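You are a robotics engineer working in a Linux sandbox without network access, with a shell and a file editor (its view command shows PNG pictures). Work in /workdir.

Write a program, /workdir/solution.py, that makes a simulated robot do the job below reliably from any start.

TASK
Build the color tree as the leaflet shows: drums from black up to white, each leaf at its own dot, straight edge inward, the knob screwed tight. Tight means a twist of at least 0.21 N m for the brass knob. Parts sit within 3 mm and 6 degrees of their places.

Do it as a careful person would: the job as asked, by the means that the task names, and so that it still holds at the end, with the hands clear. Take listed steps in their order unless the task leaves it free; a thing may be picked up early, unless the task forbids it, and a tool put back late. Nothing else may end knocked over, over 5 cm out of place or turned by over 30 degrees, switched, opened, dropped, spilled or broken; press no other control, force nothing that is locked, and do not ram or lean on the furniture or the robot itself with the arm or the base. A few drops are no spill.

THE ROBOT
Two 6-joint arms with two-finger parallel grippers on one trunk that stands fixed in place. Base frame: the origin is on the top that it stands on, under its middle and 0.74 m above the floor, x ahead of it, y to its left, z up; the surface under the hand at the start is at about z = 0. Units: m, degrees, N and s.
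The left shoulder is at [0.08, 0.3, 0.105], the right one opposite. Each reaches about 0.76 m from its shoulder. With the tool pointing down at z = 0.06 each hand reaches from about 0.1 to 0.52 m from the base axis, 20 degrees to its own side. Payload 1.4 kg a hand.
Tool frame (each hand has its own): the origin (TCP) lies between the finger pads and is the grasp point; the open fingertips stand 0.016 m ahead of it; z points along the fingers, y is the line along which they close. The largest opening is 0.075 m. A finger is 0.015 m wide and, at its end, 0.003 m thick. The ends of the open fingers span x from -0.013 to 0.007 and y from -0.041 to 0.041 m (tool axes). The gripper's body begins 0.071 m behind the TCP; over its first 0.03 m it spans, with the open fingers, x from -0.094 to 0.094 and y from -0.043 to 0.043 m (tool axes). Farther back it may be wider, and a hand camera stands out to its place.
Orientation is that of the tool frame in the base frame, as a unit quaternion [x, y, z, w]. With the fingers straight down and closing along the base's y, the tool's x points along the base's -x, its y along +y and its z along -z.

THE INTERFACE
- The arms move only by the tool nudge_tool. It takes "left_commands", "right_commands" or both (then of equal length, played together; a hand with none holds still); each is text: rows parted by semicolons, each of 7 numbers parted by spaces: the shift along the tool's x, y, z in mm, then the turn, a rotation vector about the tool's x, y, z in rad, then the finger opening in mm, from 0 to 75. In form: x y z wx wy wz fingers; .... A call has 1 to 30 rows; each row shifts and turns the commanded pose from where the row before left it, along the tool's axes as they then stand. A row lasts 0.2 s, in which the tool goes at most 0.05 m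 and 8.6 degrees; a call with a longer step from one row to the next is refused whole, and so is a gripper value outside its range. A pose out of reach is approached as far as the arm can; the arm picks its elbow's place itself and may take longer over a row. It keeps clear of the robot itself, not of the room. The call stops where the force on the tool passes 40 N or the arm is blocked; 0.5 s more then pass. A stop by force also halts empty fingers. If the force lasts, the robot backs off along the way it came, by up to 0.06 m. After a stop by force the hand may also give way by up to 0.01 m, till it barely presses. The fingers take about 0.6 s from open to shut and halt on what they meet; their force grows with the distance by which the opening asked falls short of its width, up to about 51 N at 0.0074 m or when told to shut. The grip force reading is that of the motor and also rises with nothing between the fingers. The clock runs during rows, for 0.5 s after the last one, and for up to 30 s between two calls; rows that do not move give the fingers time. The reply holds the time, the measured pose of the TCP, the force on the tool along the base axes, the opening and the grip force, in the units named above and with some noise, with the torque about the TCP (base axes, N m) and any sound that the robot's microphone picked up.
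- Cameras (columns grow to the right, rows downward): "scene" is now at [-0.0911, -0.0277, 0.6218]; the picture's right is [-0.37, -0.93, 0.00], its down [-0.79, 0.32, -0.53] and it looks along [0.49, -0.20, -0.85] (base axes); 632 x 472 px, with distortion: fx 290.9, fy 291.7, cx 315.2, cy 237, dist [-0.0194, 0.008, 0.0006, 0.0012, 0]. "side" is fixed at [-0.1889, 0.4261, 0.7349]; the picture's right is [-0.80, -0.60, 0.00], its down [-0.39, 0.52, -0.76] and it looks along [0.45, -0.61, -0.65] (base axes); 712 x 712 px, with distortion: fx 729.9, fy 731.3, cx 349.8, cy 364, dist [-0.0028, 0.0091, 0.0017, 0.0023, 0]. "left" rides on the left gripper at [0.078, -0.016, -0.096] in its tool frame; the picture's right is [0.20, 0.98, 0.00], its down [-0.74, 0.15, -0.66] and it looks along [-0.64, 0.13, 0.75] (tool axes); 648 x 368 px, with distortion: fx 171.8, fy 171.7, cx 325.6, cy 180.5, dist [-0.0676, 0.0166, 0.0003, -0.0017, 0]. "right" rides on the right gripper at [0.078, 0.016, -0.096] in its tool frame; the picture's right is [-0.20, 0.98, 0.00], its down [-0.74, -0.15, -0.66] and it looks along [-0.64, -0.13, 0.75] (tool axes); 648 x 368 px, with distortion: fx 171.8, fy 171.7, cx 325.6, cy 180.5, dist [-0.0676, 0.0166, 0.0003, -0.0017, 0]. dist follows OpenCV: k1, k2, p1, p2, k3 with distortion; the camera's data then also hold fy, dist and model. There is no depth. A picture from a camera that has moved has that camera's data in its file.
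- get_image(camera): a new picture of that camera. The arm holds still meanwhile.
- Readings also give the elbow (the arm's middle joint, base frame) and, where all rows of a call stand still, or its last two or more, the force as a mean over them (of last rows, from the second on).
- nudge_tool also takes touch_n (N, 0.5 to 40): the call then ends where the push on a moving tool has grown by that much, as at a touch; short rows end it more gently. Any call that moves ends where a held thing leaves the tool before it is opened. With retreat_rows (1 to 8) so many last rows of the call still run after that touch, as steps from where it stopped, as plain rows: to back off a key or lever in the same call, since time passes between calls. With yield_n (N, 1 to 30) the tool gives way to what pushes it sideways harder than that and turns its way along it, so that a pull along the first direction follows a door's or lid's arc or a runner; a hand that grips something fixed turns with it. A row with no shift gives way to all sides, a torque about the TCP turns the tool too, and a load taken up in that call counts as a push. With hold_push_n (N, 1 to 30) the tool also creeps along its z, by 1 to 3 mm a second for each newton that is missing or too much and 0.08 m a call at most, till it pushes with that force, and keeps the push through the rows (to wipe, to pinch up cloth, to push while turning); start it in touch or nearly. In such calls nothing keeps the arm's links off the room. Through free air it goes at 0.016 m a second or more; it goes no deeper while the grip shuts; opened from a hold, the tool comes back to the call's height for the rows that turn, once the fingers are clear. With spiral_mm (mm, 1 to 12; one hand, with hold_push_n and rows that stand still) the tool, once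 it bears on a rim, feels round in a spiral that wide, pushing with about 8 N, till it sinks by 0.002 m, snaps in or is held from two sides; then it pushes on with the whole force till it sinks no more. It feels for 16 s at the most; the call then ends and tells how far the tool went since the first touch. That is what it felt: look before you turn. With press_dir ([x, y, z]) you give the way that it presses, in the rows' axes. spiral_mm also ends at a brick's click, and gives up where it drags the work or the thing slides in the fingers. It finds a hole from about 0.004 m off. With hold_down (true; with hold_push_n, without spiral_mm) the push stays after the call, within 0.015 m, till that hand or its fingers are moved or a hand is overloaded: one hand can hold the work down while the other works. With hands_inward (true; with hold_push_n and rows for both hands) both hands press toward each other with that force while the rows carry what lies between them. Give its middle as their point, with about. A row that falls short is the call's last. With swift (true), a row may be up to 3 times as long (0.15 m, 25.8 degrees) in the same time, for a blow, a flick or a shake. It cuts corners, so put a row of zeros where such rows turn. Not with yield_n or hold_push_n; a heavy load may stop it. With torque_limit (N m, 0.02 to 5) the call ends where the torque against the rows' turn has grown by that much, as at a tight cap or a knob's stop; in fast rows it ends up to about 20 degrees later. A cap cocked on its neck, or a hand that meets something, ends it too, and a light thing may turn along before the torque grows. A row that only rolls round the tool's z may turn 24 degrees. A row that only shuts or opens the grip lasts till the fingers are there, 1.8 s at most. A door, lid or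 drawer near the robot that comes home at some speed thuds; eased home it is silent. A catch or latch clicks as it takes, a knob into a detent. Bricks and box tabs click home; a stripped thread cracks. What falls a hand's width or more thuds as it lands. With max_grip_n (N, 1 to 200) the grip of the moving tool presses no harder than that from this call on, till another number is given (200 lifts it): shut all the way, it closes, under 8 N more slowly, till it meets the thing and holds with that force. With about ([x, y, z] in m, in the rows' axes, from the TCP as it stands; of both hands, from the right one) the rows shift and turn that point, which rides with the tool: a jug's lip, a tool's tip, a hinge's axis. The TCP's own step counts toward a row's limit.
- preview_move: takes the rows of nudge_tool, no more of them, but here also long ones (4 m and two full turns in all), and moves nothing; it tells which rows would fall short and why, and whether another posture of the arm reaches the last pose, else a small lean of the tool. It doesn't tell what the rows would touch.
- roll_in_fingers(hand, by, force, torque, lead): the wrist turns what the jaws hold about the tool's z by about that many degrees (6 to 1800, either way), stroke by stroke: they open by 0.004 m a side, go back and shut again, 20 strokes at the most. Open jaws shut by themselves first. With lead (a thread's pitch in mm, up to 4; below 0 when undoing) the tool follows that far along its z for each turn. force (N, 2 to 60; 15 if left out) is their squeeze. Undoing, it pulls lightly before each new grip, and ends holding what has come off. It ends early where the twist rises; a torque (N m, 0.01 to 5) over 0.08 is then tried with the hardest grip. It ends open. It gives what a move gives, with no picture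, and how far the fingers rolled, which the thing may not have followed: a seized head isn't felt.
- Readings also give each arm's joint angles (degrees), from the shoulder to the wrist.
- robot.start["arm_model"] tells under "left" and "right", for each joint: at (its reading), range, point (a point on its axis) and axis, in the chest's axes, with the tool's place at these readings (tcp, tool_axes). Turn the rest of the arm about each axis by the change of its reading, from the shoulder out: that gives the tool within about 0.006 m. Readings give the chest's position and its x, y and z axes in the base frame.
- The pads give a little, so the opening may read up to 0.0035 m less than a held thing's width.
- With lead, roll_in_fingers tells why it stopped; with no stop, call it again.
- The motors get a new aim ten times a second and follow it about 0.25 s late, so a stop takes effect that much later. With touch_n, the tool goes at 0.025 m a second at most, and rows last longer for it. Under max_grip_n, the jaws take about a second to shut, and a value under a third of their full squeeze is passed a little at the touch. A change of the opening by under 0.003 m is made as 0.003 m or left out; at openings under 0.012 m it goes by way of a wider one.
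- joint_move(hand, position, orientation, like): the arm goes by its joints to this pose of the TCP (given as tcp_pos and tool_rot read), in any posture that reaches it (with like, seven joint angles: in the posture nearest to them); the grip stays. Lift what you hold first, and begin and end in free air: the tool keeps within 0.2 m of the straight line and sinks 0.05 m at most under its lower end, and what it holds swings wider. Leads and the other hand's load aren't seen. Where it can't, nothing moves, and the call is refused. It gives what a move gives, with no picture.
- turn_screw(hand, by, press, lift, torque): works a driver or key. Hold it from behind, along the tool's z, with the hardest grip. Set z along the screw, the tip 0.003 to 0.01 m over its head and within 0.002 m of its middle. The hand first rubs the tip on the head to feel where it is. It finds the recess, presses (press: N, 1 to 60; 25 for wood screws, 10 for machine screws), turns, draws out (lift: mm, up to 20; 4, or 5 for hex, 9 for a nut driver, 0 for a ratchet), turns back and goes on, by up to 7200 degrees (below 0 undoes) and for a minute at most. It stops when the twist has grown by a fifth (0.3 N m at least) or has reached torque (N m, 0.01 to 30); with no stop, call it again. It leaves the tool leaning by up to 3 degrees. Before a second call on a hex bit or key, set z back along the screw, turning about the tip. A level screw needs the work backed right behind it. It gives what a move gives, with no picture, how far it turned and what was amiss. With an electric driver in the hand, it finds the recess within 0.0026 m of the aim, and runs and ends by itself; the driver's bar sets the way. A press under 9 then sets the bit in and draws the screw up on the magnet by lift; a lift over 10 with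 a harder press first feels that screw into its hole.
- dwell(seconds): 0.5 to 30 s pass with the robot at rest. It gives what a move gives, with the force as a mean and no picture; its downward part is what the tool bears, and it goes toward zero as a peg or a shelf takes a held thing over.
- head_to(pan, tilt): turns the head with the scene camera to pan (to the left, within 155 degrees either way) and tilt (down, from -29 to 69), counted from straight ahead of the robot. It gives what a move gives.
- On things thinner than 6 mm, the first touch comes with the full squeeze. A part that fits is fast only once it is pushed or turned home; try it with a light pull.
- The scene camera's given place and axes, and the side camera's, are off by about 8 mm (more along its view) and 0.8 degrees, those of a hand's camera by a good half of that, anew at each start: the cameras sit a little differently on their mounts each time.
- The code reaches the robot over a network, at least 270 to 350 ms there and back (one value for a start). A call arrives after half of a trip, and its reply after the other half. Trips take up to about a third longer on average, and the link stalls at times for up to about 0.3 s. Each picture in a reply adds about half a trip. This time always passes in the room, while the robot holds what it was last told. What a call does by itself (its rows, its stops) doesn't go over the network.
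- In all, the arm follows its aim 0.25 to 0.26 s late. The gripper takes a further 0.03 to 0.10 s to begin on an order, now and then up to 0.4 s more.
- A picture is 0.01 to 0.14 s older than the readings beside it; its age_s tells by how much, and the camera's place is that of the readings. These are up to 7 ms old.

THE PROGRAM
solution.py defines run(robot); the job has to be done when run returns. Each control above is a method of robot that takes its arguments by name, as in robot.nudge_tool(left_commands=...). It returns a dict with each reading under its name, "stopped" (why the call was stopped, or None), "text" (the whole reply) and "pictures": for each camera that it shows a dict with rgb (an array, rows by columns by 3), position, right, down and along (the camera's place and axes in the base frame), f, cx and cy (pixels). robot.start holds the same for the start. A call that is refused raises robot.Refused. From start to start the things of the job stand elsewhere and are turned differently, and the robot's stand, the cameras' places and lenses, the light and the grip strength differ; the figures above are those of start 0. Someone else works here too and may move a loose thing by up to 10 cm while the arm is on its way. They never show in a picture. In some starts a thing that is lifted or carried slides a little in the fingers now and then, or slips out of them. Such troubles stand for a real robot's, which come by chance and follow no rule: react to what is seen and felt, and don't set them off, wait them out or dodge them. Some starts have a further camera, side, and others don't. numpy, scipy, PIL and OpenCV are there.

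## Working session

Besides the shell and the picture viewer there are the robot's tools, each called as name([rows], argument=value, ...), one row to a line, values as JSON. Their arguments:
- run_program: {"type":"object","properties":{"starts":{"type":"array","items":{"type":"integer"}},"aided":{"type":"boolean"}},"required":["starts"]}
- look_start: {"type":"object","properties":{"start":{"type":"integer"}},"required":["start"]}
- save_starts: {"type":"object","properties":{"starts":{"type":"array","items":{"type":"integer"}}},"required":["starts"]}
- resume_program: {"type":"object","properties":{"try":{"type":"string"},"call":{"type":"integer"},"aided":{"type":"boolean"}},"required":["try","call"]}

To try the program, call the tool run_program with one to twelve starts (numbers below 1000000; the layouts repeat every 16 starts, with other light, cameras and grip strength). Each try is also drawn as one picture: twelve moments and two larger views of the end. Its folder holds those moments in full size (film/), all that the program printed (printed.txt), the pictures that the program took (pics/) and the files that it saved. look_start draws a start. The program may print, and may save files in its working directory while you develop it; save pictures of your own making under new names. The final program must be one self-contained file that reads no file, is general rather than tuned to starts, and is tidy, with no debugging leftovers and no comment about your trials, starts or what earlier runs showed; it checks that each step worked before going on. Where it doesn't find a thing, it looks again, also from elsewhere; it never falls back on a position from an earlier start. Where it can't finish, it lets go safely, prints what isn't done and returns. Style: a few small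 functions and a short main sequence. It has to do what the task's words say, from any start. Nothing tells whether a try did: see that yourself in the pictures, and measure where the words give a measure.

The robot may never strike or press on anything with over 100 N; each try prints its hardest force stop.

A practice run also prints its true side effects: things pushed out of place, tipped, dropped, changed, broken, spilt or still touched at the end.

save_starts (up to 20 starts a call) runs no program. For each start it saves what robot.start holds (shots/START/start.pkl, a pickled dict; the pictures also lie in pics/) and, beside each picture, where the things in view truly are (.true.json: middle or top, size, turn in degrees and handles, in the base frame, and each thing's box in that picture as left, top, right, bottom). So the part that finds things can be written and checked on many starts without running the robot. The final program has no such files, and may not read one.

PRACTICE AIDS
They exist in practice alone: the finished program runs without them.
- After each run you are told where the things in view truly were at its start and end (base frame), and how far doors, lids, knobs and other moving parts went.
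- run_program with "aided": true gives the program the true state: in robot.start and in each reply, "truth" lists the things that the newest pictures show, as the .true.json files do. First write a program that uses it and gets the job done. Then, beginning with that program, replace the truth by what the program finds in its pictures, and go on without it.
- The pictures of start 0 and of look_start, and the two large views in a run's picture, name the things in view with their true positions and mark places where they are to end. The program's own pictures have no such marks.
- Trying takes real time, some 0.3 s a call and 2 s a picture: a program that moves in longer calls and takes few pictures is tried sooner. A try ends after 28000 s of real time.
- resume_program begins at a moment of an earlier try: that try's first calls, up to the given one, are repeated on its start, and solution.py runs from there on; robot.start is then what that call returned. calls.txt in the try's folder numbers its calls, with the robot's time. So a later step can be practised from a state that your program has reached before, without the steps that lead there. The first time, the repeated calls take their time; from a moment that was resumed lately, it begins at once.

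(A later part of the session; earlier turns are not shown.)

```bash
cd /workdir && wc -l src/* && cat src/a_geom.py src/b_arm.py src/c_view.py
```

```text
  130 src/a_geom.py
   91 src/b_arm.py
  183 src/c_view.py
  181 src/d_kit.py
   57 src/e_belief.py
  139 src/f_world.py
  241 src/g_motion.py
  136 src/h1_find.py
  104 src/h2_look.py
  270 src/i_rounds.py
  284 src/j_leaves.py
   97 src/z_main.py
 1913 total
"""Builds the colour tree: drums, leaves, top disc and brass knob."""
import contextlib
import itertools

import cv2
import numpy as np
from scipy.optimize import linear_sum_assignment
from scipy.spatial.transform import Rotation

# ---------------------------------------------------------------- geometry

X, Y, Z = np.eye(3)
SLABS = np.array([X, Y, Z, (X + Y) / 2 ** .5, (X - Y) / 2 ** .5])


def pose(place=(0, 0, 0), turn=np.eye(3)):
    out = np.zeros(np.broadcast_shapes(np.shape(place)[:-1], turn.shape[:-2]) + (4, 4))
    out[..., :3, :3], out[..., :3, 3], out[..., 3, 3] = turn, place, 1
    return out


def turn(axis, degrees):
    angle = np.radians(degrees)[..., None, None]
    cross = np.array([[0, -axis[2], axis[1]], [axis[2], 0, -axis[0]], [-axis[1], axis[0], 0]])
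    return np.eye(3) + np.sin(angle) * cross + (1 - np.cos(angle)) * (cross @ cross)


def flat(x, y, yaw=0.0, z=0.0):
    return pose(np.stack(np.broadcast_arrays(x, y, z), -1), turn(Z, yaw))


def motion(v):
    """The pose for a shift v[:3] and a rotation vector v[3:]."""
    return pose(v[..., :3], Rotation.from_rotvec(v[..., 3:]).as_matrix())


def vector(t):
    return np.concatenate([t[..., :3, 3], Rotation.from_matrix(t[..., :3, :3]).as_rotvec()], -1)


def inv(t):
    return np.linalg.inv(t)


def apply(t, points):
    shift = t[..., :3, 3] if np.ndim(points) == 1 else t[..., None, :3, 3]
    return np.asarray(points) @ np.swapaxes(t[..., :3, :3], -1, -2) + shift


def place(t):
    return t[..., :3, 3]


def bearing(v):
    return np.degrees(np.arctan2(v[..., 1], v[..., 0]))


def yaw(t):
    return bearing(t[..., :3, 0])


def tilt(t):
    return np.degrees(np.arccos(np.clip(t[..., 2, 2], -1, 1)))


def wrap(degrees):
    return (degrees + 180) % 360 - 180


def length(v):
    return np.linalg.norm(v, axis=-1)


def unit(v):
    return v / (length(v)[..., None] + 1e-12)


def grid(*ranges):
    """All combinations of the ranges' values, one array for each range."""
    return [values.ravel() for values in np.meshgrid(*ranges, indexing="ij")]


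def raised(t, height):
    return pose(np.multiply.outer(height, Z)) @ t


def backed(t, way):
    return t @ pose(-way * Z)


def spread(mm, degrees):
    """A pose covariance from standard deviations along and about the three axes."""
    return np.diag(np.r_[np.ones(3) * mm / 1000, np.radians(np.ones(3) * degrees)] ** 2) + 1e-14 * np.eye(6)


def block(low, high, frame=np.eye(4)):
    """A solid: the inverse of its middle's pose, and its half widths along the slab directions."""
    low, high = np.array(low, float), np.array(high, float)
    return inv(frame @ pose((low + high) / 2)), np.abs(SLABS) @ np.abs(high - low) / 2


def post(radius, low, high, frame=np.eye(4)):
    return inv(frame @ pose(Z * (low + high) / 2)), np.where(SLABS[:, 2], (high - low) / 2, radius)


def distance(points, solids):
    """How far each point lies outside the nearest solid."""
    nearest = np.full(points.shape[:-1], 1.0)
    for back, half in solids:
        outside = np.abs(apply(back, points) @ SLABS.T) - half
        level, upright = outside[..., [0, 1, 3, 4]].max(-1), outside[..., 2]
        gap = np.where((level > 0) & (upright > 0), np.hypot(level, upright), np.maximum(level, upright))
        nearest = np.minimum(nearest, gap)
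    return nearest


def shadowed(eye, points, solids, centres=np.zeros((0, 3)), radii=0):
    """Which points are hidden from the eye by one of the solids or balls."""
    rays = points - eye
    share = np.clip(rays @ (centres - eye).T / (rays ** 2).sum(1)[:, None], 0, 1)
    hidden = (length(eye + share[..., None] * rays[:, None] - centres) < radii).any(1)
    for back, half in solids:
        start = apply(back, points) @ SLABS.T
        ray = apply(back, eye) @ SLABS.T - start + 1e-12
        a, b = (-half - start) / ray, (half - start) / ray
        enter, leave = np.minimum(a, b).max(1), np.maximum(a, b).min(1)
        hidden |= (enter < 1) & (leave > np.maximum(enter, .01))
    return hidden


# ---------------------------------------------------------------- the arms' kinematics and bodies

SIDE = {"left": 1, "right": -1}
OTHER = {"left": "right", "right": "left"}
LIMITS = np.array([[-148, 173], [-88, 118], [20, 175], [-88, 88], [8, 172], [-118, 118]], float)
UPPER_ARM, FOREARM, WRIST, TCP = .264, np.array([.245, .06]), .0739, np.array([.044, 0, .1664])
LINK_BALLS = {0: [(0, 0, -60, 56), (5, 0, 0, 56)],
              1: [(0, 0, 55, 38), (0, 0, 110, 38), (0, 0, 160, 48), (0, 0, 210, 56)],
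              2: [(0, 0, 0, 60), (-45, 0, 40, 56)] + [(-60, 0, z, 38) for z in (100, 150, 200)],
              3: [(0, 0, 0, 46), (0, 0, 40, 46)],
              4: [(0, 0, 0, 46), (0, 0, 40, 40)]}
HAND_BALLS = [(x, y, -88, 29) for x in (-18, -66) for y in (-22, 22)] + [(25, 0, -112, 20), (55, 0, -110, 18)]
FINGER_BALLS = [(3, 2, 12, 4), (-5, 2, 12, 4), (1, 3, 1, 6), (-13, 2, 1, 6), (-2, 6, -16, 10), (-22, 4, -16, 10),
                (-9, 11, -42, 18), (-42, 8, -46, 17)]
NO_BALLS = np.zeros((0, 4))
HEAD_POLE = [post(.055, 0, .11), post(.03, 0, .7, pose(.08 * Z, turn(Y, -14)))]
STANDS = HEAD_POLE + [solid for y in (.3, -.3) for solid in (block((.005, y - .115, 0), (.125, y + .115, .058)),
                                                             post(.06, 0, .145, pose((.06, y, 0))))]


def arm_base(side):
    return np.array([.06, .3 * SIDE[side], .105])


def tool(spot, heading, lean):
    """A tool pose with level jaws whose fingers lean from straight down toward the heading."""
    return pose(spot, turn(Z, heading) @ turn(Y, 180 - lean))


def links(side, q):
    """The frames of the six joints, each after its turn, and of the tool."""
    s, q = SIDE[side], np.moveaxis(q, -1, 0)
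    steps = [pose(arm_base(side), turn(Z, -s * q[0])), pose(.02 * X, turn(Y, q[1])),
             pose(UPPER_ARM * Z, turn(Y, q[2])), pose((-FOREARM[1], 0, FOREARM[0]), turn(Y, q[3])),
             pose(WRIST * Z, turn(X, s * (90 - q[4]))), pose(turn=turn(Z, -s * q[5])), pose(TCP)]
    frames = [steps[0]]
    for step in steps[1:]:
        frames.append(frames[-1] @ step)
    return frames


def joints(side, t):
    """The joint angles for tool poses; out of reach, the elbow's angle falls below its range."""
    s, x, z = SIDE[side], t[..., :3, 0], t[..., :3, 2]
    wrist = apply(t, -TCP) - arm_base(side)
    out = unit(wrist * [1, 1, 0])
    pitch = np.arctan2((z * out).sum(-1), z[..., 2]) % (2 * np.pi)
    ahead = (wrist * out).sum(-1) - .02 - WRIST * np.sin(pitch)
    above = wrist[..., 2] - WRIST * np.cos(pitch)
    fore = length(FOREARM)
    cosine = (ahead ** 2 + above ** 2 - UPPER_ARM ** 2 - fore ** 2) / (2 * UPPER_ARM * fore)
    bend = np.arccos(np.clip(cosine, -1, 1))
    shoulder = np.arctan2(ahead, above) - np.arctan2(fore * np.sin(bend), UPPER_ARM + fore * np.cos(bend))
    elbow = bend + np.arctan2(FOREARM[1], FOREARM[0]) - np.maximum(cosine - 1, 0)
    hinge = out * np.cos(pitch)[..., None] - Z * np.sin(pitch)[..., None]
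    roll = np.arctan2((x * np.cross(z, hinge)).sum(-1), (x * hinge).sum(-1))
    swing = np.arcsin(np.clip((z * np.cross(Z, out)).sum(-1), -1, 1))
    return np.degrees(np.stack([-s * np.radians(bearing(out)), shoulder, elbow, pitch - shoulder - elbow,
                                np.pi / 2 + s * swing, -s * roll], -1))


def slack(q):
    """Degrees left to the nearest joint limit."""
    return np.minimum(q - LIMITS[:, 0], LIMITS[:, 1] - q).min(-1)


def torques(side, frames, spot, force):
    """The torque (N m) of a force at a spot on each joint, in the sense of its angle."""
    axes = (-SIDE[side] * Z, Y, Y, Y, -SIDE[side] * X, -SIDE[side] * Z)
    return np.stack([(np.cross(spot - place(frame), force) * (frame[..., :3, :3] @ axis)).sum(-1)
                     for frame, axis in zip(frames, axes)], -1)


def weight_torques(side, q):
    frames = links(side, q)
    spots = [place(frame) for frame in frames]
    masses = [(1, .8, (spots[1] + spots[2]) / 2), (2, 1, (spots[2] + spots[3]) / 2), (3, .4, spots[4]),
              (5, .9, apply(frames[5], .05 * Z))]
    return sum(torques(side, frames, spot, -9.8 * mass * Z) * (np.arange(6) <= link) for link, mass, spot in masses)


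def body(side, q, opening, load=NO_BALLS):
    """The arm as balls (x, y, z, radius); load holds further balls in the tool frame."""
    fingers = [(x, sign * (y + opening / 2), z, r) for x, y, z, r in FINGER_BALLS for sign in (1, -1)]
    hand = np.array(HAND_BALLS + [(78, -16 * SIDE[side], -96, 19)] + fingers) / 1000
    groups = {link: np.array(balls) / 1000 for link, balls in LINK_BALLS.items()} | {6: np.vstack([hand, load])}
    frames = links(side, q)
    centres = np.concatenate([apply(frames[link], balls[:, :3]) for link, balls in groups.items()], -2)
    return centres, np.concatenate([balls[:, 3] for balls in groups.values()])


# ---------------------------------------------------------------- fitting outlines to pictures

def tone(rgb):
    """Brightness and two colour axes on a log scale, so that steps hardly depend on the light."""
    return np.log(np.asarray(rgb, np.float32) + 20) @ np.float32([[.33, 1, .5], [.33, -1, .5], [.33, 0, -1]])


def chroma(rgb):
    return (tone(rgb) * [0, 1, 1]).round(2)


def edge(points, along, outward, step=(0, 0, 0), weight=1.0):
    """Outline samples: place, tangent, outward direction, expected step in tone inward, weight."""
    out = np.zeros((len(points), 13))
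    out[:, :3], out[:, 3:6], out[:, 6:9] = points, unit(np.array(along, float)), unit(np.array(outward, float))
    out[:, 9:12], out[:, 12] = unit(np.array(step, float)), weight
    return out


def line(a, b, outward, count, **more):
    share = (np.arange(count)[:, None] + .5) / count
    return edge(a + share * np.subtract(b, a), np.subtract(b, a), outward, **more)


def ring(centre, radius, count, **more):
    angle = (np.arange(count) + .5) * 2 * np.pi / count
    outward = np.stack([np.cos(angle), np.sin(angle), 0 * angle], 1)
    return edge(centre + radius * outward, np.cross(Z, outward), outward, **more)


class Fit:
    """A thing's pose in the camera frame, what the picture alone tells of it, and how well it matched."""

    def __init__(self, seen, information=None, pull=None, match=0, count=0, score=0):
        self.seen, self.information, self.pull = seen, information, pull
        self.match, self.count, self.score = match, count, score


class View:
    def __init__(self, picture):
        self.rgb = cv2.GaussianBlur(picture["rgb"].astype(np.float32), (0, 0), .6)
        self.tone = tone(self.rgb)
        self.focal = np.array([picture["f"], picture.get("fy", picture["f"])])
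        self.centre = np.array([picture["cx"], picture["cy"]])
        self.dist = np.array(picture.get("dist", np.zeros(5)), float)
        axes = np.array([picture["right"], picture["down"], picture["along"]], float).T
        self.given = pose(picture["position"], Rotation.from_matrix(axes).as_matrix())
        self.pose = self.given
        self.free = np.zeros(self.rgb.shape[:2], np.float32)
        self.free[2:-2, 2:-2] = 1

    def pixels(self, points):
        """Where points of the camera frame show; those far outside the view land off the picture."""
        xy = points[..., :2] / np.maximum(points[..., 2:], 1e-3)
        x, y = np.moveaxis(np.clip(xy, -4, 4), -1, 0)
        k1, k2, p1, p2, k3 = self.dist
        r = x * x + y * y
        gain = 1 + r * (k1 + r * (k2 + r * k3))
        u = x * gain + 2 * p1 * x * y + p2 * (r + 2 * x * x)
        v = y * gain + p1 * (r + 2 * y * y) + 2 * p2 * x * y
        return np.stack([u, v], -1) * self.focal + self.centre

    def read(self, image, uv):
        count = uv.size // 2
        rows = np.resize(uv.astype(np.float32), (count // 512 + 1, 512, 2))
        values = cv2.remap(image, rows, None, cv2.INTER_LINEAR).reshape(-1, *image.shape[2:])
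        return values[:count].reshape(uv.shape[:-1] + image.shape[2:])

    def colours(self, points):
        """The colours at points of the base frame, and whether each is in sight."""
        uv = self.pixels(apply(inv(self.pose), points))
        return self.read(self.rgb, uv), self.read(self.free, uv) > .99

    def cover(self, points, margin):
        """Leaves out the part of the picture that a convex body covers (points in the camera frame)."""
        hull = cv2.convexHull(self.pixels(points).round().astype(np.int32))
        cv2.fillConvexPoly(self.free, hull, 0)
        cv2.polylines(self.free, [hull], True, 0, 2 * margin + 1)

    def tones(self, poses, points):
        """The tones at a thing's points, for each of many poses of the thing."""
        parts = np.array_split(inv(self.pose) @ poses, len(poses) // 4000 + 1)
        return np.concatenate([self.read(self.tone, self.pixels(apply(seen, points))) for seen in parts])

    def scan(self, outline, poses, gap):
        """How well an outline shows at each of many poses, by the steps in tone across it."""
        inner, outer = (self.tones(poses, outline[:, :3] + way * outline[:, 6:9]) for way in (-gap, gap))
        size, signed = length(inner - outer), ((inner - outer) * outline[:, 9:12]).sum(-1)
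        score = np.where(outline[:, 9:12].any(1), signed, size) / (size + .15)
        return (score * inner.any(-1) * outer.any(-1)).mean(1)

    def lay(self, outline, seen):
        """An outline's pixels, outward normals, and the pixels' change with a small motion of the thing."""
        points = outline[:, :3]
        uv = self.pixels(apply(seen, points))
        slope = np.stack([self.pixels(apply(seen, points + 1e-5 * a)) - uv for a in (X, Y, Z)], 2) / 1e-5
        along = unit(np.einsum("nij,nj->ni", slope, outline[:, 3:6]))
        normal = along[:, ::-1] * [1, -1]
        normal *= np.sign(np.einsum("ni,nij,nj->n", normal, slope, outline[:, 6:9]) + 1e-9)[:, None]
        return uv, normal, np.concatenate([slope, np.cross(points[:, None], slope)], 2)

    def edge_maps(self, outline, uv, normal, reach, blur):
        """For each sample, how much the places around it look like its edge."""
        smooth = cv2.GaussianBlur(self.tone, (0, 0), blur)
        grid = np.stack(np.meshgrid(*[np.arange(-reach, reach + 1)] * 2), -1).reshape(-1, 2)
        at = uv[:, None] + grid
        gx, gy = (self.read(cv2.Sobel(smooth, -1, *d) * (blur + .6) / 3.2, at) for d in ((1, 0), (0, 1)))
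        nx, ny = normal.astype(np.float32).T[:, :, None, None]
        across, along = -(gx * nx + gy * ny), np.linalg.norm(gx * ny - gy * nx, axis=2)
        size = np.linalg.norm(across, axis=2)
        signed = np.einsum("npc,nc->np", across, outline[:, 9:12].astype(np.float32))
        score = np.where(outline[:, 9:12].any(1)[:, None], signed, size) - along
        return np.maximum(score / (size + along + .1), -.2) * (self.read(self.free, at) > .5)

    def search(self, outline, seen, doubt, keep):
        """The likeliest few poses within the doubt, by a random search that narrows."""
        uv, normal, slope = self.lay(outline, seen)
        root = np.linalg.cholesky(doubt)
        moves = (slope @ root).astype(np.float32)
        wide = np.percentile(np.linalg.norm(moves, axis=2), 90)
        reach = int(np.clip(3 * wide, 3, 45))
        maps = self.edge_maps(outline, uv, normal, reach, np.clip(wide / 8, .6, 1.3))
        rows = np.arange(len(outline))[:, None]
        chance = np.random.default_rng(0)
        tries = chance.normal(size=(int(np.clip(150 * wide ** 2, 1000, 12000)), 6)) * 1.2
        for narrow in (2.5, 1.5, 1, .6, 0):
            shift = np.clip(np.rint(moves @ tries.T.astype(np.float32)), -reach, reach).astype(int) + reach
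            score = maps[rows, shift[:, 1] * (2 * reach + 1) + shift[:, 0]].sum(0) - .5 * (tries ** 2).sum(1)
            order = np.argsort(-score)[:400]
            best = []
            while len(order) and len(best) < keep + 8 * narrow:
                best.append(tries[order[0]])
                apart = np.abs(shift[:, :, order] - shift[:, :, order[:1]]).sum(1).mean(0)
                order = order[apart > 1.5]
            jitter = chance.normal(size=(80, len(best), 6)) * chance.uniform(.3, 2, (80, len(best), 1))
            tries = np.vstack([best, (best + jitter * min(narrow / wide, .5)).reshape(-1, 6)])
        return [seen @ motion(root @ b) for b in best]

    def nearest_edges(self, outline, uv, normal, reach):
        """How far along its normal each sample's edge lies, and how clear that edge is."""
        offsets = np.arange(-reach - 1.5, reach + 1.51, .5)
        at = uv[:, None] + normal[:, None] * offsets[:, None]
        profile = self.read(self.rgb, at)
        size = np.linalg.norm(profile[:, :-2] - profile[:, 2:], axis=2)
        tones = tone(profile)
        step = tones[:, :-4] - tones[:, 4:]
        signed = np.einsum("npc,nc->np", step, outline[:, 9:12])
        clear = np.where(outline[:, 9:12].any(1)[:, None], signed, np.linalg.norm(step, axis=2))
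        before, here, after = size[:, :-2], size[:, 1:-1], size[:, 2:]
        clear = np.maximum(clear, 0) * (here > before) * (here >= after) * (self.read(self.free, at)[:, 2:-2] > .5)
        clear = clear ** 2 / (clear ** 2 + .05 ** 2) * (1 + .3 * np.minimum(clear, 1)) / 1.3
        pick = np.arange(len(uv)), (clear * np.exp(-.5 * (offsets[2:-2] / reach) ** 2)).argmax(1)
        finer = .25 * (before - after)[pick] / np.minimum((before - 2 * here + after)[pick], -1e-6)
        return offsets[2:-2][pick[1]] + np.clip(finer, -.3, .3), clear[pick]

    def refine(self, outline, seen, expected, doubt):
        firm = np.linalg.inv(doubt)
        for reach in (3, 2.5, 2, 1.5, 1.5, 1.5):
            uv, normal, slope = self.lay(outline, seen)
            gap, clear = self.nearest_edges(outline, uv, normal, reach)
            rows = np.einsum("ni,nij->nj", normal, slope)
            off, change = vector(inv(expected) @ seen), np.zeros(6)
            for _ in range(3):
                agree = clear / (1 + ((gap - rows @ change) / (.35 * reach)) ** 2) ** 2
                weight = agree * outline[:, 12] / .5 ** 2
                information = rows.T @ (rows * weight[:, None])
                change = np.linalg.solve(information + firm, rows.T @ (weight * gap) - firm @ off)
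            seen = seen @ motion(change)
        count = (self.read(self.free, uv) > .5).sum()
        pull = firm @ (off + change)
        fit = Fit(seen, information, pull, agree.sum() / max(count, 1), count, agree.sum() - .5 * (off + change) @ pull)
        fit.uv, fit.agree = uv, agree  #DBG
        return fit

    def fit(self, outline, where, doubt, keep=4):
        """Fits the outline of a thing that should be near a pose of the base frame."""
        expected = inv(self.pose) @ where
        if len(outline) < 8 or self.colours(apply(where, outline[:, :3]))[1].sum() < 8:
            return Fit(expected)
        fits = [self.refine(outline, seen, expected, doubt) for seen in self.search(outline, expected, doubt, keep)]
        return max(fits, key=lambda fit: fit.score)
```

```bash
cd /workdir && cat src/d_kit.py src/e_belief.py
```

```text
# ---------------------------------------------------------------- the shapes of the fingers and the kit

FINGER_BACK = np.array([[6.7, 3.3, 12.5], [6.7, 5, 3.5], [6.7, 7.2, -8.5], [6.7, 13.7, -25.5], [6, 25.2, -50.5]]) / 1000
FINGER_PAD = np.array([[-9.8, .4, 12.5], [-17.8, .4, 3.5], [-25.8, .4, -8.5], [-37.8, .4, -25.5]]) / 1000
FINGER_TIP = np.array([[6.7, .5, 16.5], [6.7, 2.5, 16.5]]) / 1000
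FINGER_ROOT = np.array([[6, 27, -70], [6, 0, -70], [-60, 0, -60]]) / 1000
PALM = np.array([[x, y, z] for x in (.012, -.09) for y in (-.06, .06) for z in (-.056, -.085)])

FOOT_RADIUS, FOOT_TOP, ROD_TOP, ROD_RADIUS = .098, .026, .173, .004
DOT_CIRCLE, DOT_RADIUS = .0806, .0076
CHIP_WIDTH, CHIP_HEIGHT, TAB_HEIGHT, LEAF_HEIGHT, LEAF_HALF = .021, .0234, .015, .132, .002
TAB_INNER, TAB_OUTER = .0015, .0405
LEAF_SEAT = np.array([.024, 0, .012])
WOOD = (200, 165, 115)
HUES = {"yellow": (232, 205, 85), "green": (65, 145, 75), "teal": (60, 155, 150), "blue": (50, 85, 165),
        "purple": (110, 60, 130), "pink": (215, 135, 160), "red": (190, 55, 50), "orange": (220, 135, 65)}
DARKER, LIGHTER = (-1, 0, 0), (1, 0, 0)


def finger(points, opening, sign):
    return (points + Y * opening / 2) * [1, sign, 1]


def finger_outline(opening):
    parts = []
    for sign in (1, -1):
        for points, outward, count in ((FINGER_BACK, sign * Y, 4), (FINGER_PAD, -sign * Y, 4), (FINGER_TIP, X + Z, 2)):
            points = finger(points, opening, sign)
            parts += [line(a, b, outward, count, step=DARKER, weight=.3) for a, b in zip(points, points[1:])]
    return np.vstack(parts)


def seat(hue):
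    """Where a leaf stands in the foot's frame: the dots follow each other in the order of HUES."""
    return flat(0, 0, 45 * list(HUES).index(hue)) @ pose(LEAF_SEAT)


class Foot:
    balls = np.zeros((0, 4))

    def outline(self, eye):
        parts = []
        for index, hue in enumerate(HUES.values()):
            out, side, _ = turn(Z, 45 * index).T
            parts.append(ring(out * DOT_CIRCLE + Z * FOOT_TOP, DOT_RADIUS, 14, step=tone(hue) - tone(WOOD)))
            for sign in (1, -1):
                at = Z * FOOT_TOP + sign * side * .003
                parts.append(line(at + out * .028, at + out * .061, sign * side, 4, step=DARKER, weight=.05))
        return np.vstack(parts)

    def solids(self, frame):
        return [post(FOOT_RADIUS, 0, FOOT_TOP, frame), post(ROD_RADIUS, 0, ROD_TOP, frame)]


class Round:
    """A drum, the disc or the knob; its frame lies in the middle of its underside."""

    def __init__(self, radius, height, bevel, hole, colour):
        self.radius, self.height, self.bevel, self.hole, self.colour = radius, height, bevel, hole, colour
        self.balls = np.array([[0, 0, height / 2, radius]])

    def outline(self, eye):
        step = chroma(self.colour)
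        rim = ring(np.zeros(3), self.radius - self.bevel, 32, step=step, weight=.3)
        out = rim[:, 6:9].copy()
        ray = eye - rim[:, :3] - Z * self.height / 2
        normal = unit(np.sign(ray[:, 2:]) * (out * ray[:, 2:] - Z * (ray * out).sum(1)[:, None]))
        rim[:, :3] += self.bevel * normal + Z * np.where(normal[:, 2:] > 0, self.height - self.bevel, self.bevel)
        rim[:, 6:9] = normal
        parts = [rim]
        if eye[2] > self.height:
            crease = ring(Z * (self.height - .3 * self.bevel), self.radius - .3 * self.bevel, 24, weight=.1)
            parts.append(crease[(crease[:, 6:9] @ eye) > self.radius + .3 * length(eye[:2])])
            if self.hole:
                parts.append(ring(Z * self.height, self.hole, 10, step=DARKER, weight=.3))
        grazing = np.degrees(np.arccos(min(self.radius / length(eye[:2]), 1)))
        for sign in (1, -1):
            out = turn(Z, bearing(eye) + sign * grazing) @ X
            parts.append(line(out * self.radius + Z * self.bevel, out * self.radius + Z * (self.height - self.bevel),
                              out, round(self.height / .004), step=step, weight=.3))
        return np.vstack(parts)

    def solids(self, frame):
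        return [post(self.radius, 0, self.height, frame)]


class Leaf:
    """Its frame lies at the foot of the straight edge: x points to the stepped edge, z up."""

    def __init__(self, hue, rows):
        self.colour, self.widths = HUES[hue], CHIP_WIDTH * np.array(rows)
        self.levels = TAB_HEIGHT + CHIP_HEIGHT * np.arange(len(rows) + 1)
        corners = [(TAB_INNER, 0), (TAB_OUTER, 0), (TAB_OUTER, TAB_HEIGHT)]
        for width, low, high in zip(self.widths, self.levels, self.levels[1:]):
            corners += [(width, low), (width, high)]
        corners += [(0, LEAF_HEIGHT), (0, TAB_HEIGHT), (TAB_INNER, TAB_HEIGHT)]
        self.corners = np.insert(list(dict.fromkeys(corners)), 1, 0, 1)
        self.balls = np.array([(x, 0, z, .007) for width, z in zip([.042, *self.widths], self.levels - .008)
                               for x in np.arange(.006, width, .015)])

    def outline(self, eye):
        near = LEAF_HALF * Y * np.sign(eye[1])
        neck = np.array([[TAB_INNER, 0, TAB_HEIGHT], [TAB_OUTER, 0, TAB_HEIGHT]])
        onto_chips = dict(outward=-Z, step=tone(self.colour) - tone((230, 230, 230)), weight=.3)
        parts = [line(*neck + near, count=4, **onto_chips)]
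        for end, out in zip(neck, (-X, X)):
            if (eye - end) @ out > 0:
                parts.append(line(end - near, end + near, count=2, **onto_chips))
        for before, a, b in zip(np.roll(self.corners, 1, 0), self.corners, np.roll(self.corners, -1, 0)):
            out, last = np.cross(Y, unit(b - a)), np.cross(Y, unit(a - before))
            count, facing = round(length(b - a) / .006), (eye - a) @ out > 0
            style = dict(step=chroma(self.colour) if max(a[2], b[2]) > TAB_HEIGHT else (0, 0, 0), weight=.3)
            face = -near if facing else near
            parts.append(line(a + face, b + face, out + unit(face), count, **style))
            if facing != ((eye - a) @ last > 0) and out @ (a - before) > 0:
                parts.append(line(a - near, a + near, out + last, 2, **style))
        return np.vstack(parts)

    def solids(self, frame):
        return [block((0, -LEAF_HALF, 0), (self.widths.max(), LEAF_HALF, LEAF_HEIGHT), frame)]


class Holder:
    """Its frame lies under its middle, turned as its leaves are."""
    half, height = np.array([.04, .095]), .024
    seats = [pose((-.021, y, .010)) for y in (.069, .023, -.023, -.069)]

    def outline(self, eye):
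        parts = []
        for out in (X, Y, -X, -Y):
            side = np.cross(Z, out)
            middle, reach = out * (np.abs(out[:2]) @ self.half), side * (np.abs(side[:2]) @ self.half)
            for at in [middle + Z * self.height] + [middle] * int((eye - middle) @ out > 0):
                parts.append(line(at - reach, at + reach, out, round(length(reach) / .006), weight=.1))
        return np.vstack(parts)

    def solids(self, frame):
        return [block((*-self.half, 0), (*self.half, self.height), frame)]


class Leaflet:
    """Its frame lies in the middle of its lower edge."""
    half, height, slope = .21, .297, turn(Y, 28)

    def outline(self, eye):
        up, ends = self.slope @ Z * self.height, (-self.half * Y, self.half * Y)
        sides = [line(end, end + up / 2, end, 8, step=LIGHTER, weight=.02) for end in ends]
        return np.vstack(sides + [line(*ends, -X - Z, 24, step=LIGHTER, weight=.02)])

    def solids(self, frame):
        return [block((-.005, -self.half, 0), (.06, self.half, self.height), frame @ pose(turn=self.slope))]


HOLDERS = ["first holder", "second holder"]
LEAF_PLACES = [(holder, place_in_holder) for holder in HOLDERS for place_in_holder in Holder.seats]
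DRUMS = ["black", "dark grey", "light grey", "white"]
STACK = DRUMS + ["disc", "knob"]
LEAF_STEPS = [["blue", "teal", "green"], ["purple", "yellow"], ["pink", "red", "orange"]]
KIT = {"foot": Foot(), "leaflet": Leaflet(), HOLDERS[0]: Holder(), HOLDERS[1]: Holder(),
       "disc": Round(.028, .014, .001, .005, WOOD), "knob": Round(.016, .018, .003, 0, (170, 125, 40)),
       "black": Round(.019, .031, .001, .005, (35, 35, 35)), "dark grey": Round(.019, .028, .001, .005, (90, 90, 90)),
       "light grey": Round(.019, .032, .001, .005, (170, 170, 170)),
       "white": Round(.019, .029, .001, .005, (235, 235, 235))}
KIT |= {hue: Leaf(hue, rows) for hue, rows in {
    "yellow": (2, 2, 3, 4, 4), "green": (2, 3, 4, 3, 2), "teal": (2, 3, 3, 3, 2), "blue": (3, 4, 3, 2, 2),
    "purple": (4, 4, 3, 3, 2), "pink": (2, 2, 3, 4, 3), "red": (3, 4, 4, 3, 2), "orange": (2, 3, 4, 4, 2)}.items()}


def seat_height(name):
    return FOOT_TOP + sum(KIT[below].height for below in STACK[:STACK.index(name)])


def landing(name):
    """The height at which a part comes to rest on the rod; the knob is caught by its thread."""
    return ROD_TOP - .006 if name == "knob" else seat_height(name)


def title(name):
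    return name + (" drum" if name in DRUMS else " leaf" if name in HUES else "")


# ---------------------------------------------------------------- what is known, and how well

def shifted(value, change):
    return value @ motion(change) if value.ndim == 2 else value + change


class Belief:
    """Named poses and offsets with one joint covariance: an extended Kalman filter."""

    def __init__(self):
        self.values, self.rows, self.cov = {}, {}, np.zeros((0, 0))

    def put(self, name, value, cov):
        if name not in self.rows:
            self.rows[name] = len(self.cov) + np.arange(len(cov))
            self.cov = np.pad(self.cov, (0, len(cov)))
        self.values[name] = value
        self.loosen(name, cov, keep=0)

    def loosen(self, name, cov, keep=1.0):
        rows = self.rows[name]
        self.cov[rows] *= np.reshape(keep, (-1, 1))
        self.cov[:, rows] *= keep
        self.cov[np.ix_(rows, rows)] += cov

    def slope(self, function):
        """The pose that a function makes of the values, and its change with each of them."""
        used = set()
        base = function(lambda name: used.add(name) or self.values[name])
        slope = np.zeros((6, len(self.cov)))
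        for name in used:
            varied = self.values | {name: shifted(self.values[name], 1e-6 * np.eye(len(self.rows[name])))}
            slope[:, self.rows[name]] = vector(inv(base) @ function(varied.get)).T / 1e-6
        return base, slope

    def doubt(self, function):
        slope = self.slope(function)[1]
        return slope @ self.cov @ slope.T

    def redefine(self, name, function):
        self.values[name], slope = self.slope(function)
        change = np.eye(len(self.cov))
        change[self.rows[name]] = slope
        self.cov = change @ self.cov @ change.T

    def observe(self, function, fit, noise):
        """Takes in a measurement of the function's pose."""
        before, change = self.values, np.zeros(len(self.cov))
        for _ in range(2):
            expected, slope = self.slope(function)
            share = self.cov @ slope.T @ inv(np.eye(6) + fit.information @ (slope @ self.cov @ slope.T + noise))
            change = share @ (fit.information @ (vector(inv(expected) @ fit.seen) + slope @ change) + fit.pull)
            self.values = {name: shifted(value, change[self.rows[name]]) for name, value in before.items()}
        self.cov -= share @ fit.information @ slope @ self.cov
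        self.cov = (self.cov + self.cov.T) / 2
```

```bash
cd /workdir && cat src/f_world.py src/g_motion.py
```

```text
class Trouble(Exception):
    """A step that did not work."""


class Defeat(Exception):
    """A step that is not worth trying again."""


class World:
    """The robot, the things found so far, and what each of them is fixed to."""

    def __init__(self, robot):
        self.robot, self.belief, self.parent, self.shade = robot, Belief(), {}, {}
        self.fences, self.across, self.chance = [], [-.28, .28], np.random.default_rng(0)
        self.home, self.weight, self.camera = None, 10, "scene"
        self.wariness, self.retakes, self.wound, self.tight = 0, dict.fromkeys(HUES, 0), 0, False
        self.arms = {side: Arm(self, side) for side in SIDE}
        self.add("head", View(robot.start["pictures"]["scene"]).given, spread(0, 0))
        self.add("scene eye", np.eye(4), spread([5, 5, 9], .6), "head")

    def add(self, name, local, cov, parent=None):
        self.belief.put(name, local, cov)
        self.parent[name] = parent

    def known(self, name):
        return name in (None, *SIDE) or name in self.parent and self.known(self.parent[name])

    def forget(self, name):
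        """Gives up a thing's place; the arms keep off the spot where it stood till it is found again."""
        if not self.parent[name]:
            self.fences += [solid for part in [name, *self.on(name)] for solid in KIT[part].solids(self.where(part))]
        del self.parent[name]

    def lose(self, name):
        """A round part that leaves the fingers on the rod slides down it; anything else has to be looked for."""
        if name in STACK and self.known("foot") and length(place(self.between("foot", name)())[:2]) < .006:
            self.add(name, pose(Z * landing(name)), spread([.5, .5, 3 if name == "knob" else 1], .5), "foot")
        else:
            self.forget(name)

    @contextlib.contextmanager
    def daring(self):
        """For a while, plans may come nearer to the robot than is sure to be allowed."""
        self.wariness -= .045
        yield
        self.wariness += .045

    def swap(self, a, b):
        for table in (self.belief.values, self.belief.rows, self.parent):
            table[a], table[b] = table[b], table[a]

    def where(self, name, get=None):
        get = get or self.belief.values.get
        if name in self.arms:
            return self.arms[name].tool(get)
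        return self.where(self.parent[name], get) @ get(name) if self.parent[name] else get(name)

    def between(self, frame, name):
        """The function that gives a thing's pose in another's frame."""
        return lambda get=None: (inv(self.where(frame, get)) if frame else np.eye(4)) @ self.where(name, get)

    def fasten(self, name, parent, doubt):
        self.belief.redefine(name, self.between(parent, name))
        self.belief.loosen(name, doubt)
        self.parent[name] = parent

    def solids(self, without=()):
        standing = [name for name in KIT if self.known(name) and name not in without]
        return HEAD_POLE + [solid for name in standing for solid in KIT[name].solids(self.where(name))]

    def on(self, parent):
        return [name for name in KIT if self.parent.get(name) == parent]

    def fence_in(self):
        """Keeps the arms high wherever they go beyond the stretch of the table that holds the kit."""
        self.across += [place(self.where(name))[1] for name in KIT if self.known(name)]
        left, right = max(self.across) + .17, min(self.across) - .17
        self.fences = [block((-1, left, 0), (1, 2, .22)), block((-1, -2, 0), (1, right, .22))]

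    def look(self, camera):
        reply = self.robot.get_image(camera=camera)
        view = View(reply["pictures"][camera])
        view.camera = camera
        if camera == "scene":
            self.belief.values["head"] = view.given
        else:
            self.arms[camera].arrive(view.given @ inv(self.arms[camera].mount))
            self.arms[camera].mask(view)
        view.pose = self.where(camera + " eye")
        table = pose(self.open_spots(view, .03))
        view.white = np.median(view.tones(table, [np.zeros(3)]) if len(table) else view.tone, (0, 1))
        self.camera = camera
        debug_look(self, view, reply)  #DBG
        return view

    def hidden(self, view, points, without=()):
        bodies = [arm.body() for side, arm in self.arms.items() if side != view.camera]
        centres, radii = (np.concatenate(part) for part in zip(*bodies))
        return shadowed(place(view.pose), points, self.solids(without), centres, radii)

    def open_spots(self, view, step, height=0.0):
        """The free spots of the table within reach over which the view shows a point at that height."""
        spots = place(flat(*grid(np.arange(-.12, .6, step), np.arange(-.8, .8, step))))
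        spots = spots[np.min([length(spots - arm_base(side)) for side in SIDE], 0) < .62]
        spots = spots[view.colours(spots + height * Z)[1]]
        spots = spots[distance(spots, self.solids()) > .012]
        return spots[~self.hidden(view, spots + height * Z)]

    def outline(self, view, name, where):
        outline = KIT[name].outline(apply(inv(where), place(view.pose)))
        return outline[~self.hidden(view, apply(where, outline[:, :3] + .0005 * Z), [name])]

    def measure(self, view, name, outline, noise, least):
        """Fits an outline where the thing is expected and, if it matches well enough, learns from it."""
        seen = self.between(view.camera + " eye", name)
        view.pose = self.where(view.camera + " eye")
        fit = view.fit(outline, self.where(name), 2 * (self.belief.doubt(seen) + noise))
        fit.good = fit.match > least and fit.count >= 15
        debug_fit(self, view, name, fit, seen())  #DBG
        if fit.good:
            self.belief.observe(seen, fit, noise)
            view.pose = self.where(view.camera + " eye")
        return fit

    def sight(self, view, name, least=.15):
        noise = spread(.3, .1) if name == "foot" else spread(.6, .4)
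        return self.measure(view, name, self.outline(view, name, self.where(name)), noise, least)

    def expect(self, view, name, least=.15):
        """Sights a thing that has to be there, with the parts on it, and forgets its place if it is not."""
        rounds = [part for part in STACK if self.parent.get(part) == name]
        leaves = [part for part in HUES if self.parent.get(part) == name]
        fits = [self.sight(view, part, least) for part in [name] + rounds[-1:] + leaves]
        note("expect", name, sum(fit.match * fit.count for fit in fits) / max(1, sum(fit.count for fit in fits)))  #DBG
        if sum((fit.match - least) * fit.count for fit in fits) <= 0:
            self.forget(name)
            raise Trouble("the %s is not where it was" % title(name))


# ---------------------------------------------------------------- moving an arm

DRIFT = spread(.7, .17)
FRICTION = np.array([.35, .7, -.7, .7, .45, .35])
SETTLE = np.array([2.2, -2, 1.7, -1.4, 1.15, -.9, .65, -.4, 0])[:, None] * FRICTION
STIFFNESS = np.radians([80, 80, 80, 10, 10, 10])
REST = np.array([-20, -40, 85, 70, 90, 0.])


def read_pose(reply, side):
    return pose(reply[side + "_tcp_pos"], Rotation.from_quat(reply[side + "_tool_rot"]).as_matrix())


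def blend(a, b, shares):
    """Poses on the straight way from a to b."""
    turned = Rotation.from_rotvec(np.outer(shares, vector(inv(a) @ b)[3:])).as_matrix()
    return pose(place(a) + np.outer(shares, place(b) - place(a)), a[:3, :3] @ turned)


def paces(a, b, step):
    """Shares of the way between two poses, so that no row goes or turns too far."""
    v = vector(inv(a) @ b)
    count = int(max(length(v[:3]) / step, length(v[3:]) / min(.11, step * 6))) + 1
    return np.arange(1, count + 1) / count


class Arm:
    """Angles are those of the motors; poses are true ones, as far as the belief knows the arm's errors."""

    def __init__(self, world, side):
        self.world, self.side, start = world, side, world.robot.start
        self.aim = self.read = read_pose(start, side)
        self.angles = joints(side, self.read)
        self.mount = inv(self.read) @ View(start["pictures"][side]).given
        self.opening = self.width = start[side + "_gripper_width"]
        self.force, self.moment, self.calibrated_at = np.zeros(3), np.zeros(3), []
        world.belief.put(side + " errors", np.r_[np.zeros(7), .1, .05, .4, .5, 0],
                         np.diag(np.r_[[2] * 6, 0, .1, .1, .2, .3, 0]) ** 2)
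        world.belief.put(side, np.eye(4), DRIFT)
        world.add(side + " eye", self.mount, spread(4, .45), side)

    @property
    def load(self):
        return next((name for name in KIT if self.world.parent.get(name) == self.side), None)

    @property
    def other(self):
        return self.world.arms[OTHER[self.side]]

    def bent(self, angles, get=None):
        errors = (get or self.world.belief.values.get)(self.side + " errors")
        return angles + errors[..., :6] + errors[..., 6:] * weight_torques(self.side, angles)

    def tool(self, get=None):
        get = get or self.world.belief.values.get
        return links(self.side, self.bent(self.angles, get))[-1] @ get(self.side)

    def solve(self, poses):
        angles = joints(self.side, poses @ inv(self.world.belief.values[self.side]))
        return 2 * angles - self.bent(angles)

    def body(self, angles=None, opening=None, load=NO_BALLS):
        angles = self.angles if angles is None else angles
        return body(self.side, self.bent(angles), 1000 * (self.width if opening is None else opening), load)

    def mask(self, view):
        back = inv(self.world.belief.values[self.side + " eye"])
        view.cover(apply(back, PALM), 2)
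        for sign in (1, -1):
            for part in ([FINGER_TIP, FINGER_BACK[:3], FINGER_PAD[:3]], [FINGER_BACK[2:], FINGER_PAD[2:], FINGER_ROOT]):
                view.cover(apply(back, finger(np.vstack(part), self.width, sign)), 2)

    def arrive(self, read):
        """Takes in a new reading; what was learnt about the last place fades with the way gone."""
        moved = vector(inv(self.read) @ read)
        keep = np.exp(-length(moved[:3]) / .1 - length(moved[3:]) / .5)
        belief = self.world.belief
        belief.values[self.side] = motion(keep * vector(belief.values[self.side]))
        belief.loosen(self.side, (1 - keep ** 2) * DRIFT, keep)
        self.read, self.angles = read, joints(self.side, read)

    def hear(self, reply):
        """Takes in a reply; where the robot has shied from itself, the next plans keep farther off."""
        for side, arm in self.world.arms.items():
            arm.arrive(read_pose(reply, side))
            arm.width = reply[side + "_gripper_width"]
            arm.force, arm.moment = (np.array(reply[side + kind]) for kind in ("_contact_force", "_moment"))
        debug_reply(self, reply)  #DBG
        barred = "out of reach" in reply["text"]
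        if reply["stopped"] or barred:
            self.aim = self.read
        for arm in self.world.arms.values():
            if arm.load and arm.width < .0015:
                lost = arm.load
                self.world.lose(lost)
                raise (Defeat if lost in HUES else Trouble)("the %s slipped out of the fingers" % title(lost))
        if barred:
            self.world.wariness += np.clip(self.gap_to_robot(*self.body()), 0, .02)
            raise Trouble("the %s arm cannot get there" % self.side)

    def commands(self, poses):
        steps = vector(inv(np.concatenate([[self.aim], poses[:-1]])) @ poses) * [1000, 1000, 1000, 1, 1, 1]
        rows = [" ".join(f"{v:.6f}" for v in (*step, min(1000 * self.opening, 75))) for step in steps]
        return {self.side + "_commands": ";".join(rows)}

    def play(self, path, **options):
        """Runs through motor angles, one set a row; tells whether it got to the end."""
        poses = links(self.side, np.clip(path, *LIMITS.T))[-1]
        for part in np.split(poses, range(30, len(poses), 30)):
            reply = self.world.robot.nudge_tool(**self.commands(part), **options)
            self.aim = part[-1]
            self.hear(reply)
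            if reply["stopped"]:
                return False
        return True

    def line(self, goal, step=.015):
        target = links(self.side, self.solve(goal))[-1]
        return joints(self.side, blend(self.aim, target, paces(self.aim, target, step)))

    def finish(self, path, settle, trust=.008):
        """A fading wiggle at the end frees the joints from their friction, so the aim's own error shows."""
        done = self.play(np.vstack([path, path[-1] + SETTLE]) if settle else path)
        if settle and trust and (length(self.force) > 9 or length(self.moment) > 1):
            self.aim = self.read
            raise Trouble("the %s arm touches something" % self.side)
        if done and settle and length(place(self.aim) - place(self.read)) < trust:
            self.aim = blend(self.aim, self.read, [.7])[0]
        return done

    def go(self, goal, settle=True, step=.015):
        """Goes straight to a pose and tells how far from it the tool came to rest."""
        self.finish(self.line(goal, step), settle)
        return length(place(self.tool()) - place(goal))

    def reach(self, goal):
        """Makes sure that the tool has got to a pose that it has just gone to."""
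        if length(place(self.tool()) - place(goal)) > .0025 and self.go(goal) > .005:
            raise Trouble("the %s hand is held up" % self.side)

    def straining(self, poses, force, spot=np.zeros(3)):
        """The motor angles at which the soft joints put a force on a spot of the tool that is at the poses."""
        angles = self.solve(poses)
        return angles + torques(self.side, links(self.side, angles), apply(poses, spot), force) / STIFFNESS

    def press(self, goal, force, spot=np.zeros(3), step=.004):
        target = links(self.side, self.straining(goal, force, spot))[-1]
        self.finish(joints(self.side, blend(self.aim, target, paces(self.aim, target, step))), True, trust=0)

    def grip(self, opening, force=200):
        self.opening = opening
        self.play([joints(self.side, self.aim)] * 4, max_grip_n=force)

    def gap_to_robot(self, centres, radii, other=None):
        """The least gap of the arm's balls to the stands, its own upper arm and the other arm."""
        stout = radii + .012 * (radii > .025)
        gaps = [(distance(centres, STANDS) - stout)[..., 8:].min(-1), ball_gap(centres, stout, *self.other.body(other)),
                ball_gap(centres[..., 13:, :], stout[13:], centres[..., 2:5, :], radii[2:5])]
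        return np.min(gaps, 0) - self.world.wariness

    def clearance(self, angles, opening=None, load=None, without=(), other=None, over_table=999):
        """The least gap of the arm and its load to the things, the table and the robot."""
        if load is None:
            load = carried(self.load, self.world.belief.values[self.load]) if self.load else NO_BALLS
        centres, radii = self.body(angles, opening, load)
        gaps = distance(centres, self.world.solids([*without, self.load]) + self.world.fences)
        gaps = np.minimum(gaps, np.where(np.arange(len(radii)) < over_table, centres[..., 2], 1))
        return np.minimum((gaps - radii)[..., 2:].min(-1), self.gap_to_robot(centres, radii, other))

    def ease(self, poses, opening, without=(), load=None):
        """How comfortable poses are while the other arm rests: 1 is easy, and below 0 they won't do."""
        angles = self.solve(poses)
        score = np.minimum(slack(angles) - 2, 10) / 10
        fine = score > 0
        gaps = self.clearance(angles[fine], opening, load, without, other=REST, over_table=22)
        score[fine] = np.minimum(score[fine], (gaps - .004) / .02)
        return score

    def facing(self, spot):
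        return bearing(spot - arm_base(self.side))

    def sweep(self, corners, step=.035):
        """Motor angles along straight stretches in joint space, with a halt at each corner."""
        path = []
        for a, b in zip(corners, corners[1:]):
            poses = links(self.side, np.linspace(a, b, 9))[-1]
            count = int(8 * np.max(np.linalg.norm(vector(inv(poses[:-1]) @ poses[1:]).reshape(8, 2, 3), axis=2)
                                   / [step, .125])) + 1
            path += [*np.linspace(a, b, count + 1)[1:], b]

    def route(self, goal):
        """The shortest clear way among a number that fold the arm more or less at both ends, or None."""
        ends = np.array([joints(self.side, self.aim), goal])
        folded = np.c_[ends[:, :1], np.tile(REST[1:], (2, 1))]
        share, scatter = self.world.chance.uniform(size=(2, 400, 2, 1))
        vias = ends + share * (folded - ends) + scatter * self.world.chance.normal(0, 12, (400, 2, 6))
        ways = [ends] + [np.vstack([ends[0], via, goal]) for via in vias[slack(vias).min(1) > 2]]
        ways.sort(key=lambda way: length(np.diff(way, axis=0) * [1, 1, 1, .5, .5, .3]).sum())
        opening = max(self.opening, self.width)
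        spots, gaps = place(links(self.side, ends)[-1]), self.clearance(ends, opening)
        for margin, way in itertools.product((.025, .01), ways):
            path = self.sweep(way, .02)
            away = length(place(links(self.side, path)[-1])[:, None] - spots)
            if (self.clearance(path, opening) > np.minimum((gaps - .003 + 8 * margin * away).min(1), margin)).all():
                return way

    def travel(self, goal, settle=True):
        """Goes through free air to a pose or to motor angles."""
        corners = self.route(self.solve(goal) if goal.ndim == 2 else goal)
        if corners is None:
            raise Trouble("no clear way for the %s arm" % self.side)
        if not self.finish(self.sweep(corners), settle, trust=.03):
            raise Trouble("the %s arm was stopped" % self.side)

    def may_approach(self, goal, way=.06):
        """Asks the robot whether it would let the hand come to a pose along its fingers."""
        self.other.rest()
        corners = self.route(self.solve(backed(goal, way)))
        if corners is None:
            return False
        path = [np.linspace(a, b, 9)[1:] for a, b in zip(corners, corners[1:])] + [self.solve(goal) + SETTLE[:2]]
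        poses = links(self.side, np.clip(np.vstack(path), *LIMITS.T))[-1]
        return "fall short" not in self.world.robot.preview_move(**self.commands(poses))["text"]

    def rest(self, swing=0):
        angles = REST + [swing, 0, 0, 0, 0, 0]
        if np.abs(self.angles - angles).max() > 4:
            self.travel(angles, settle=False)


def carried(name, local):
    balls = KIT[name].balls
    return np.c_[apply(local, balls[:, :3]), balls[:, 3]]


def ball_gap(centres, radii, others, other_radii):
    apart = length(centres[..., :, None, :] - others[..., None, :, :])
    return (apart - radii[:, None] - other_radii).min((-1, -2))
```

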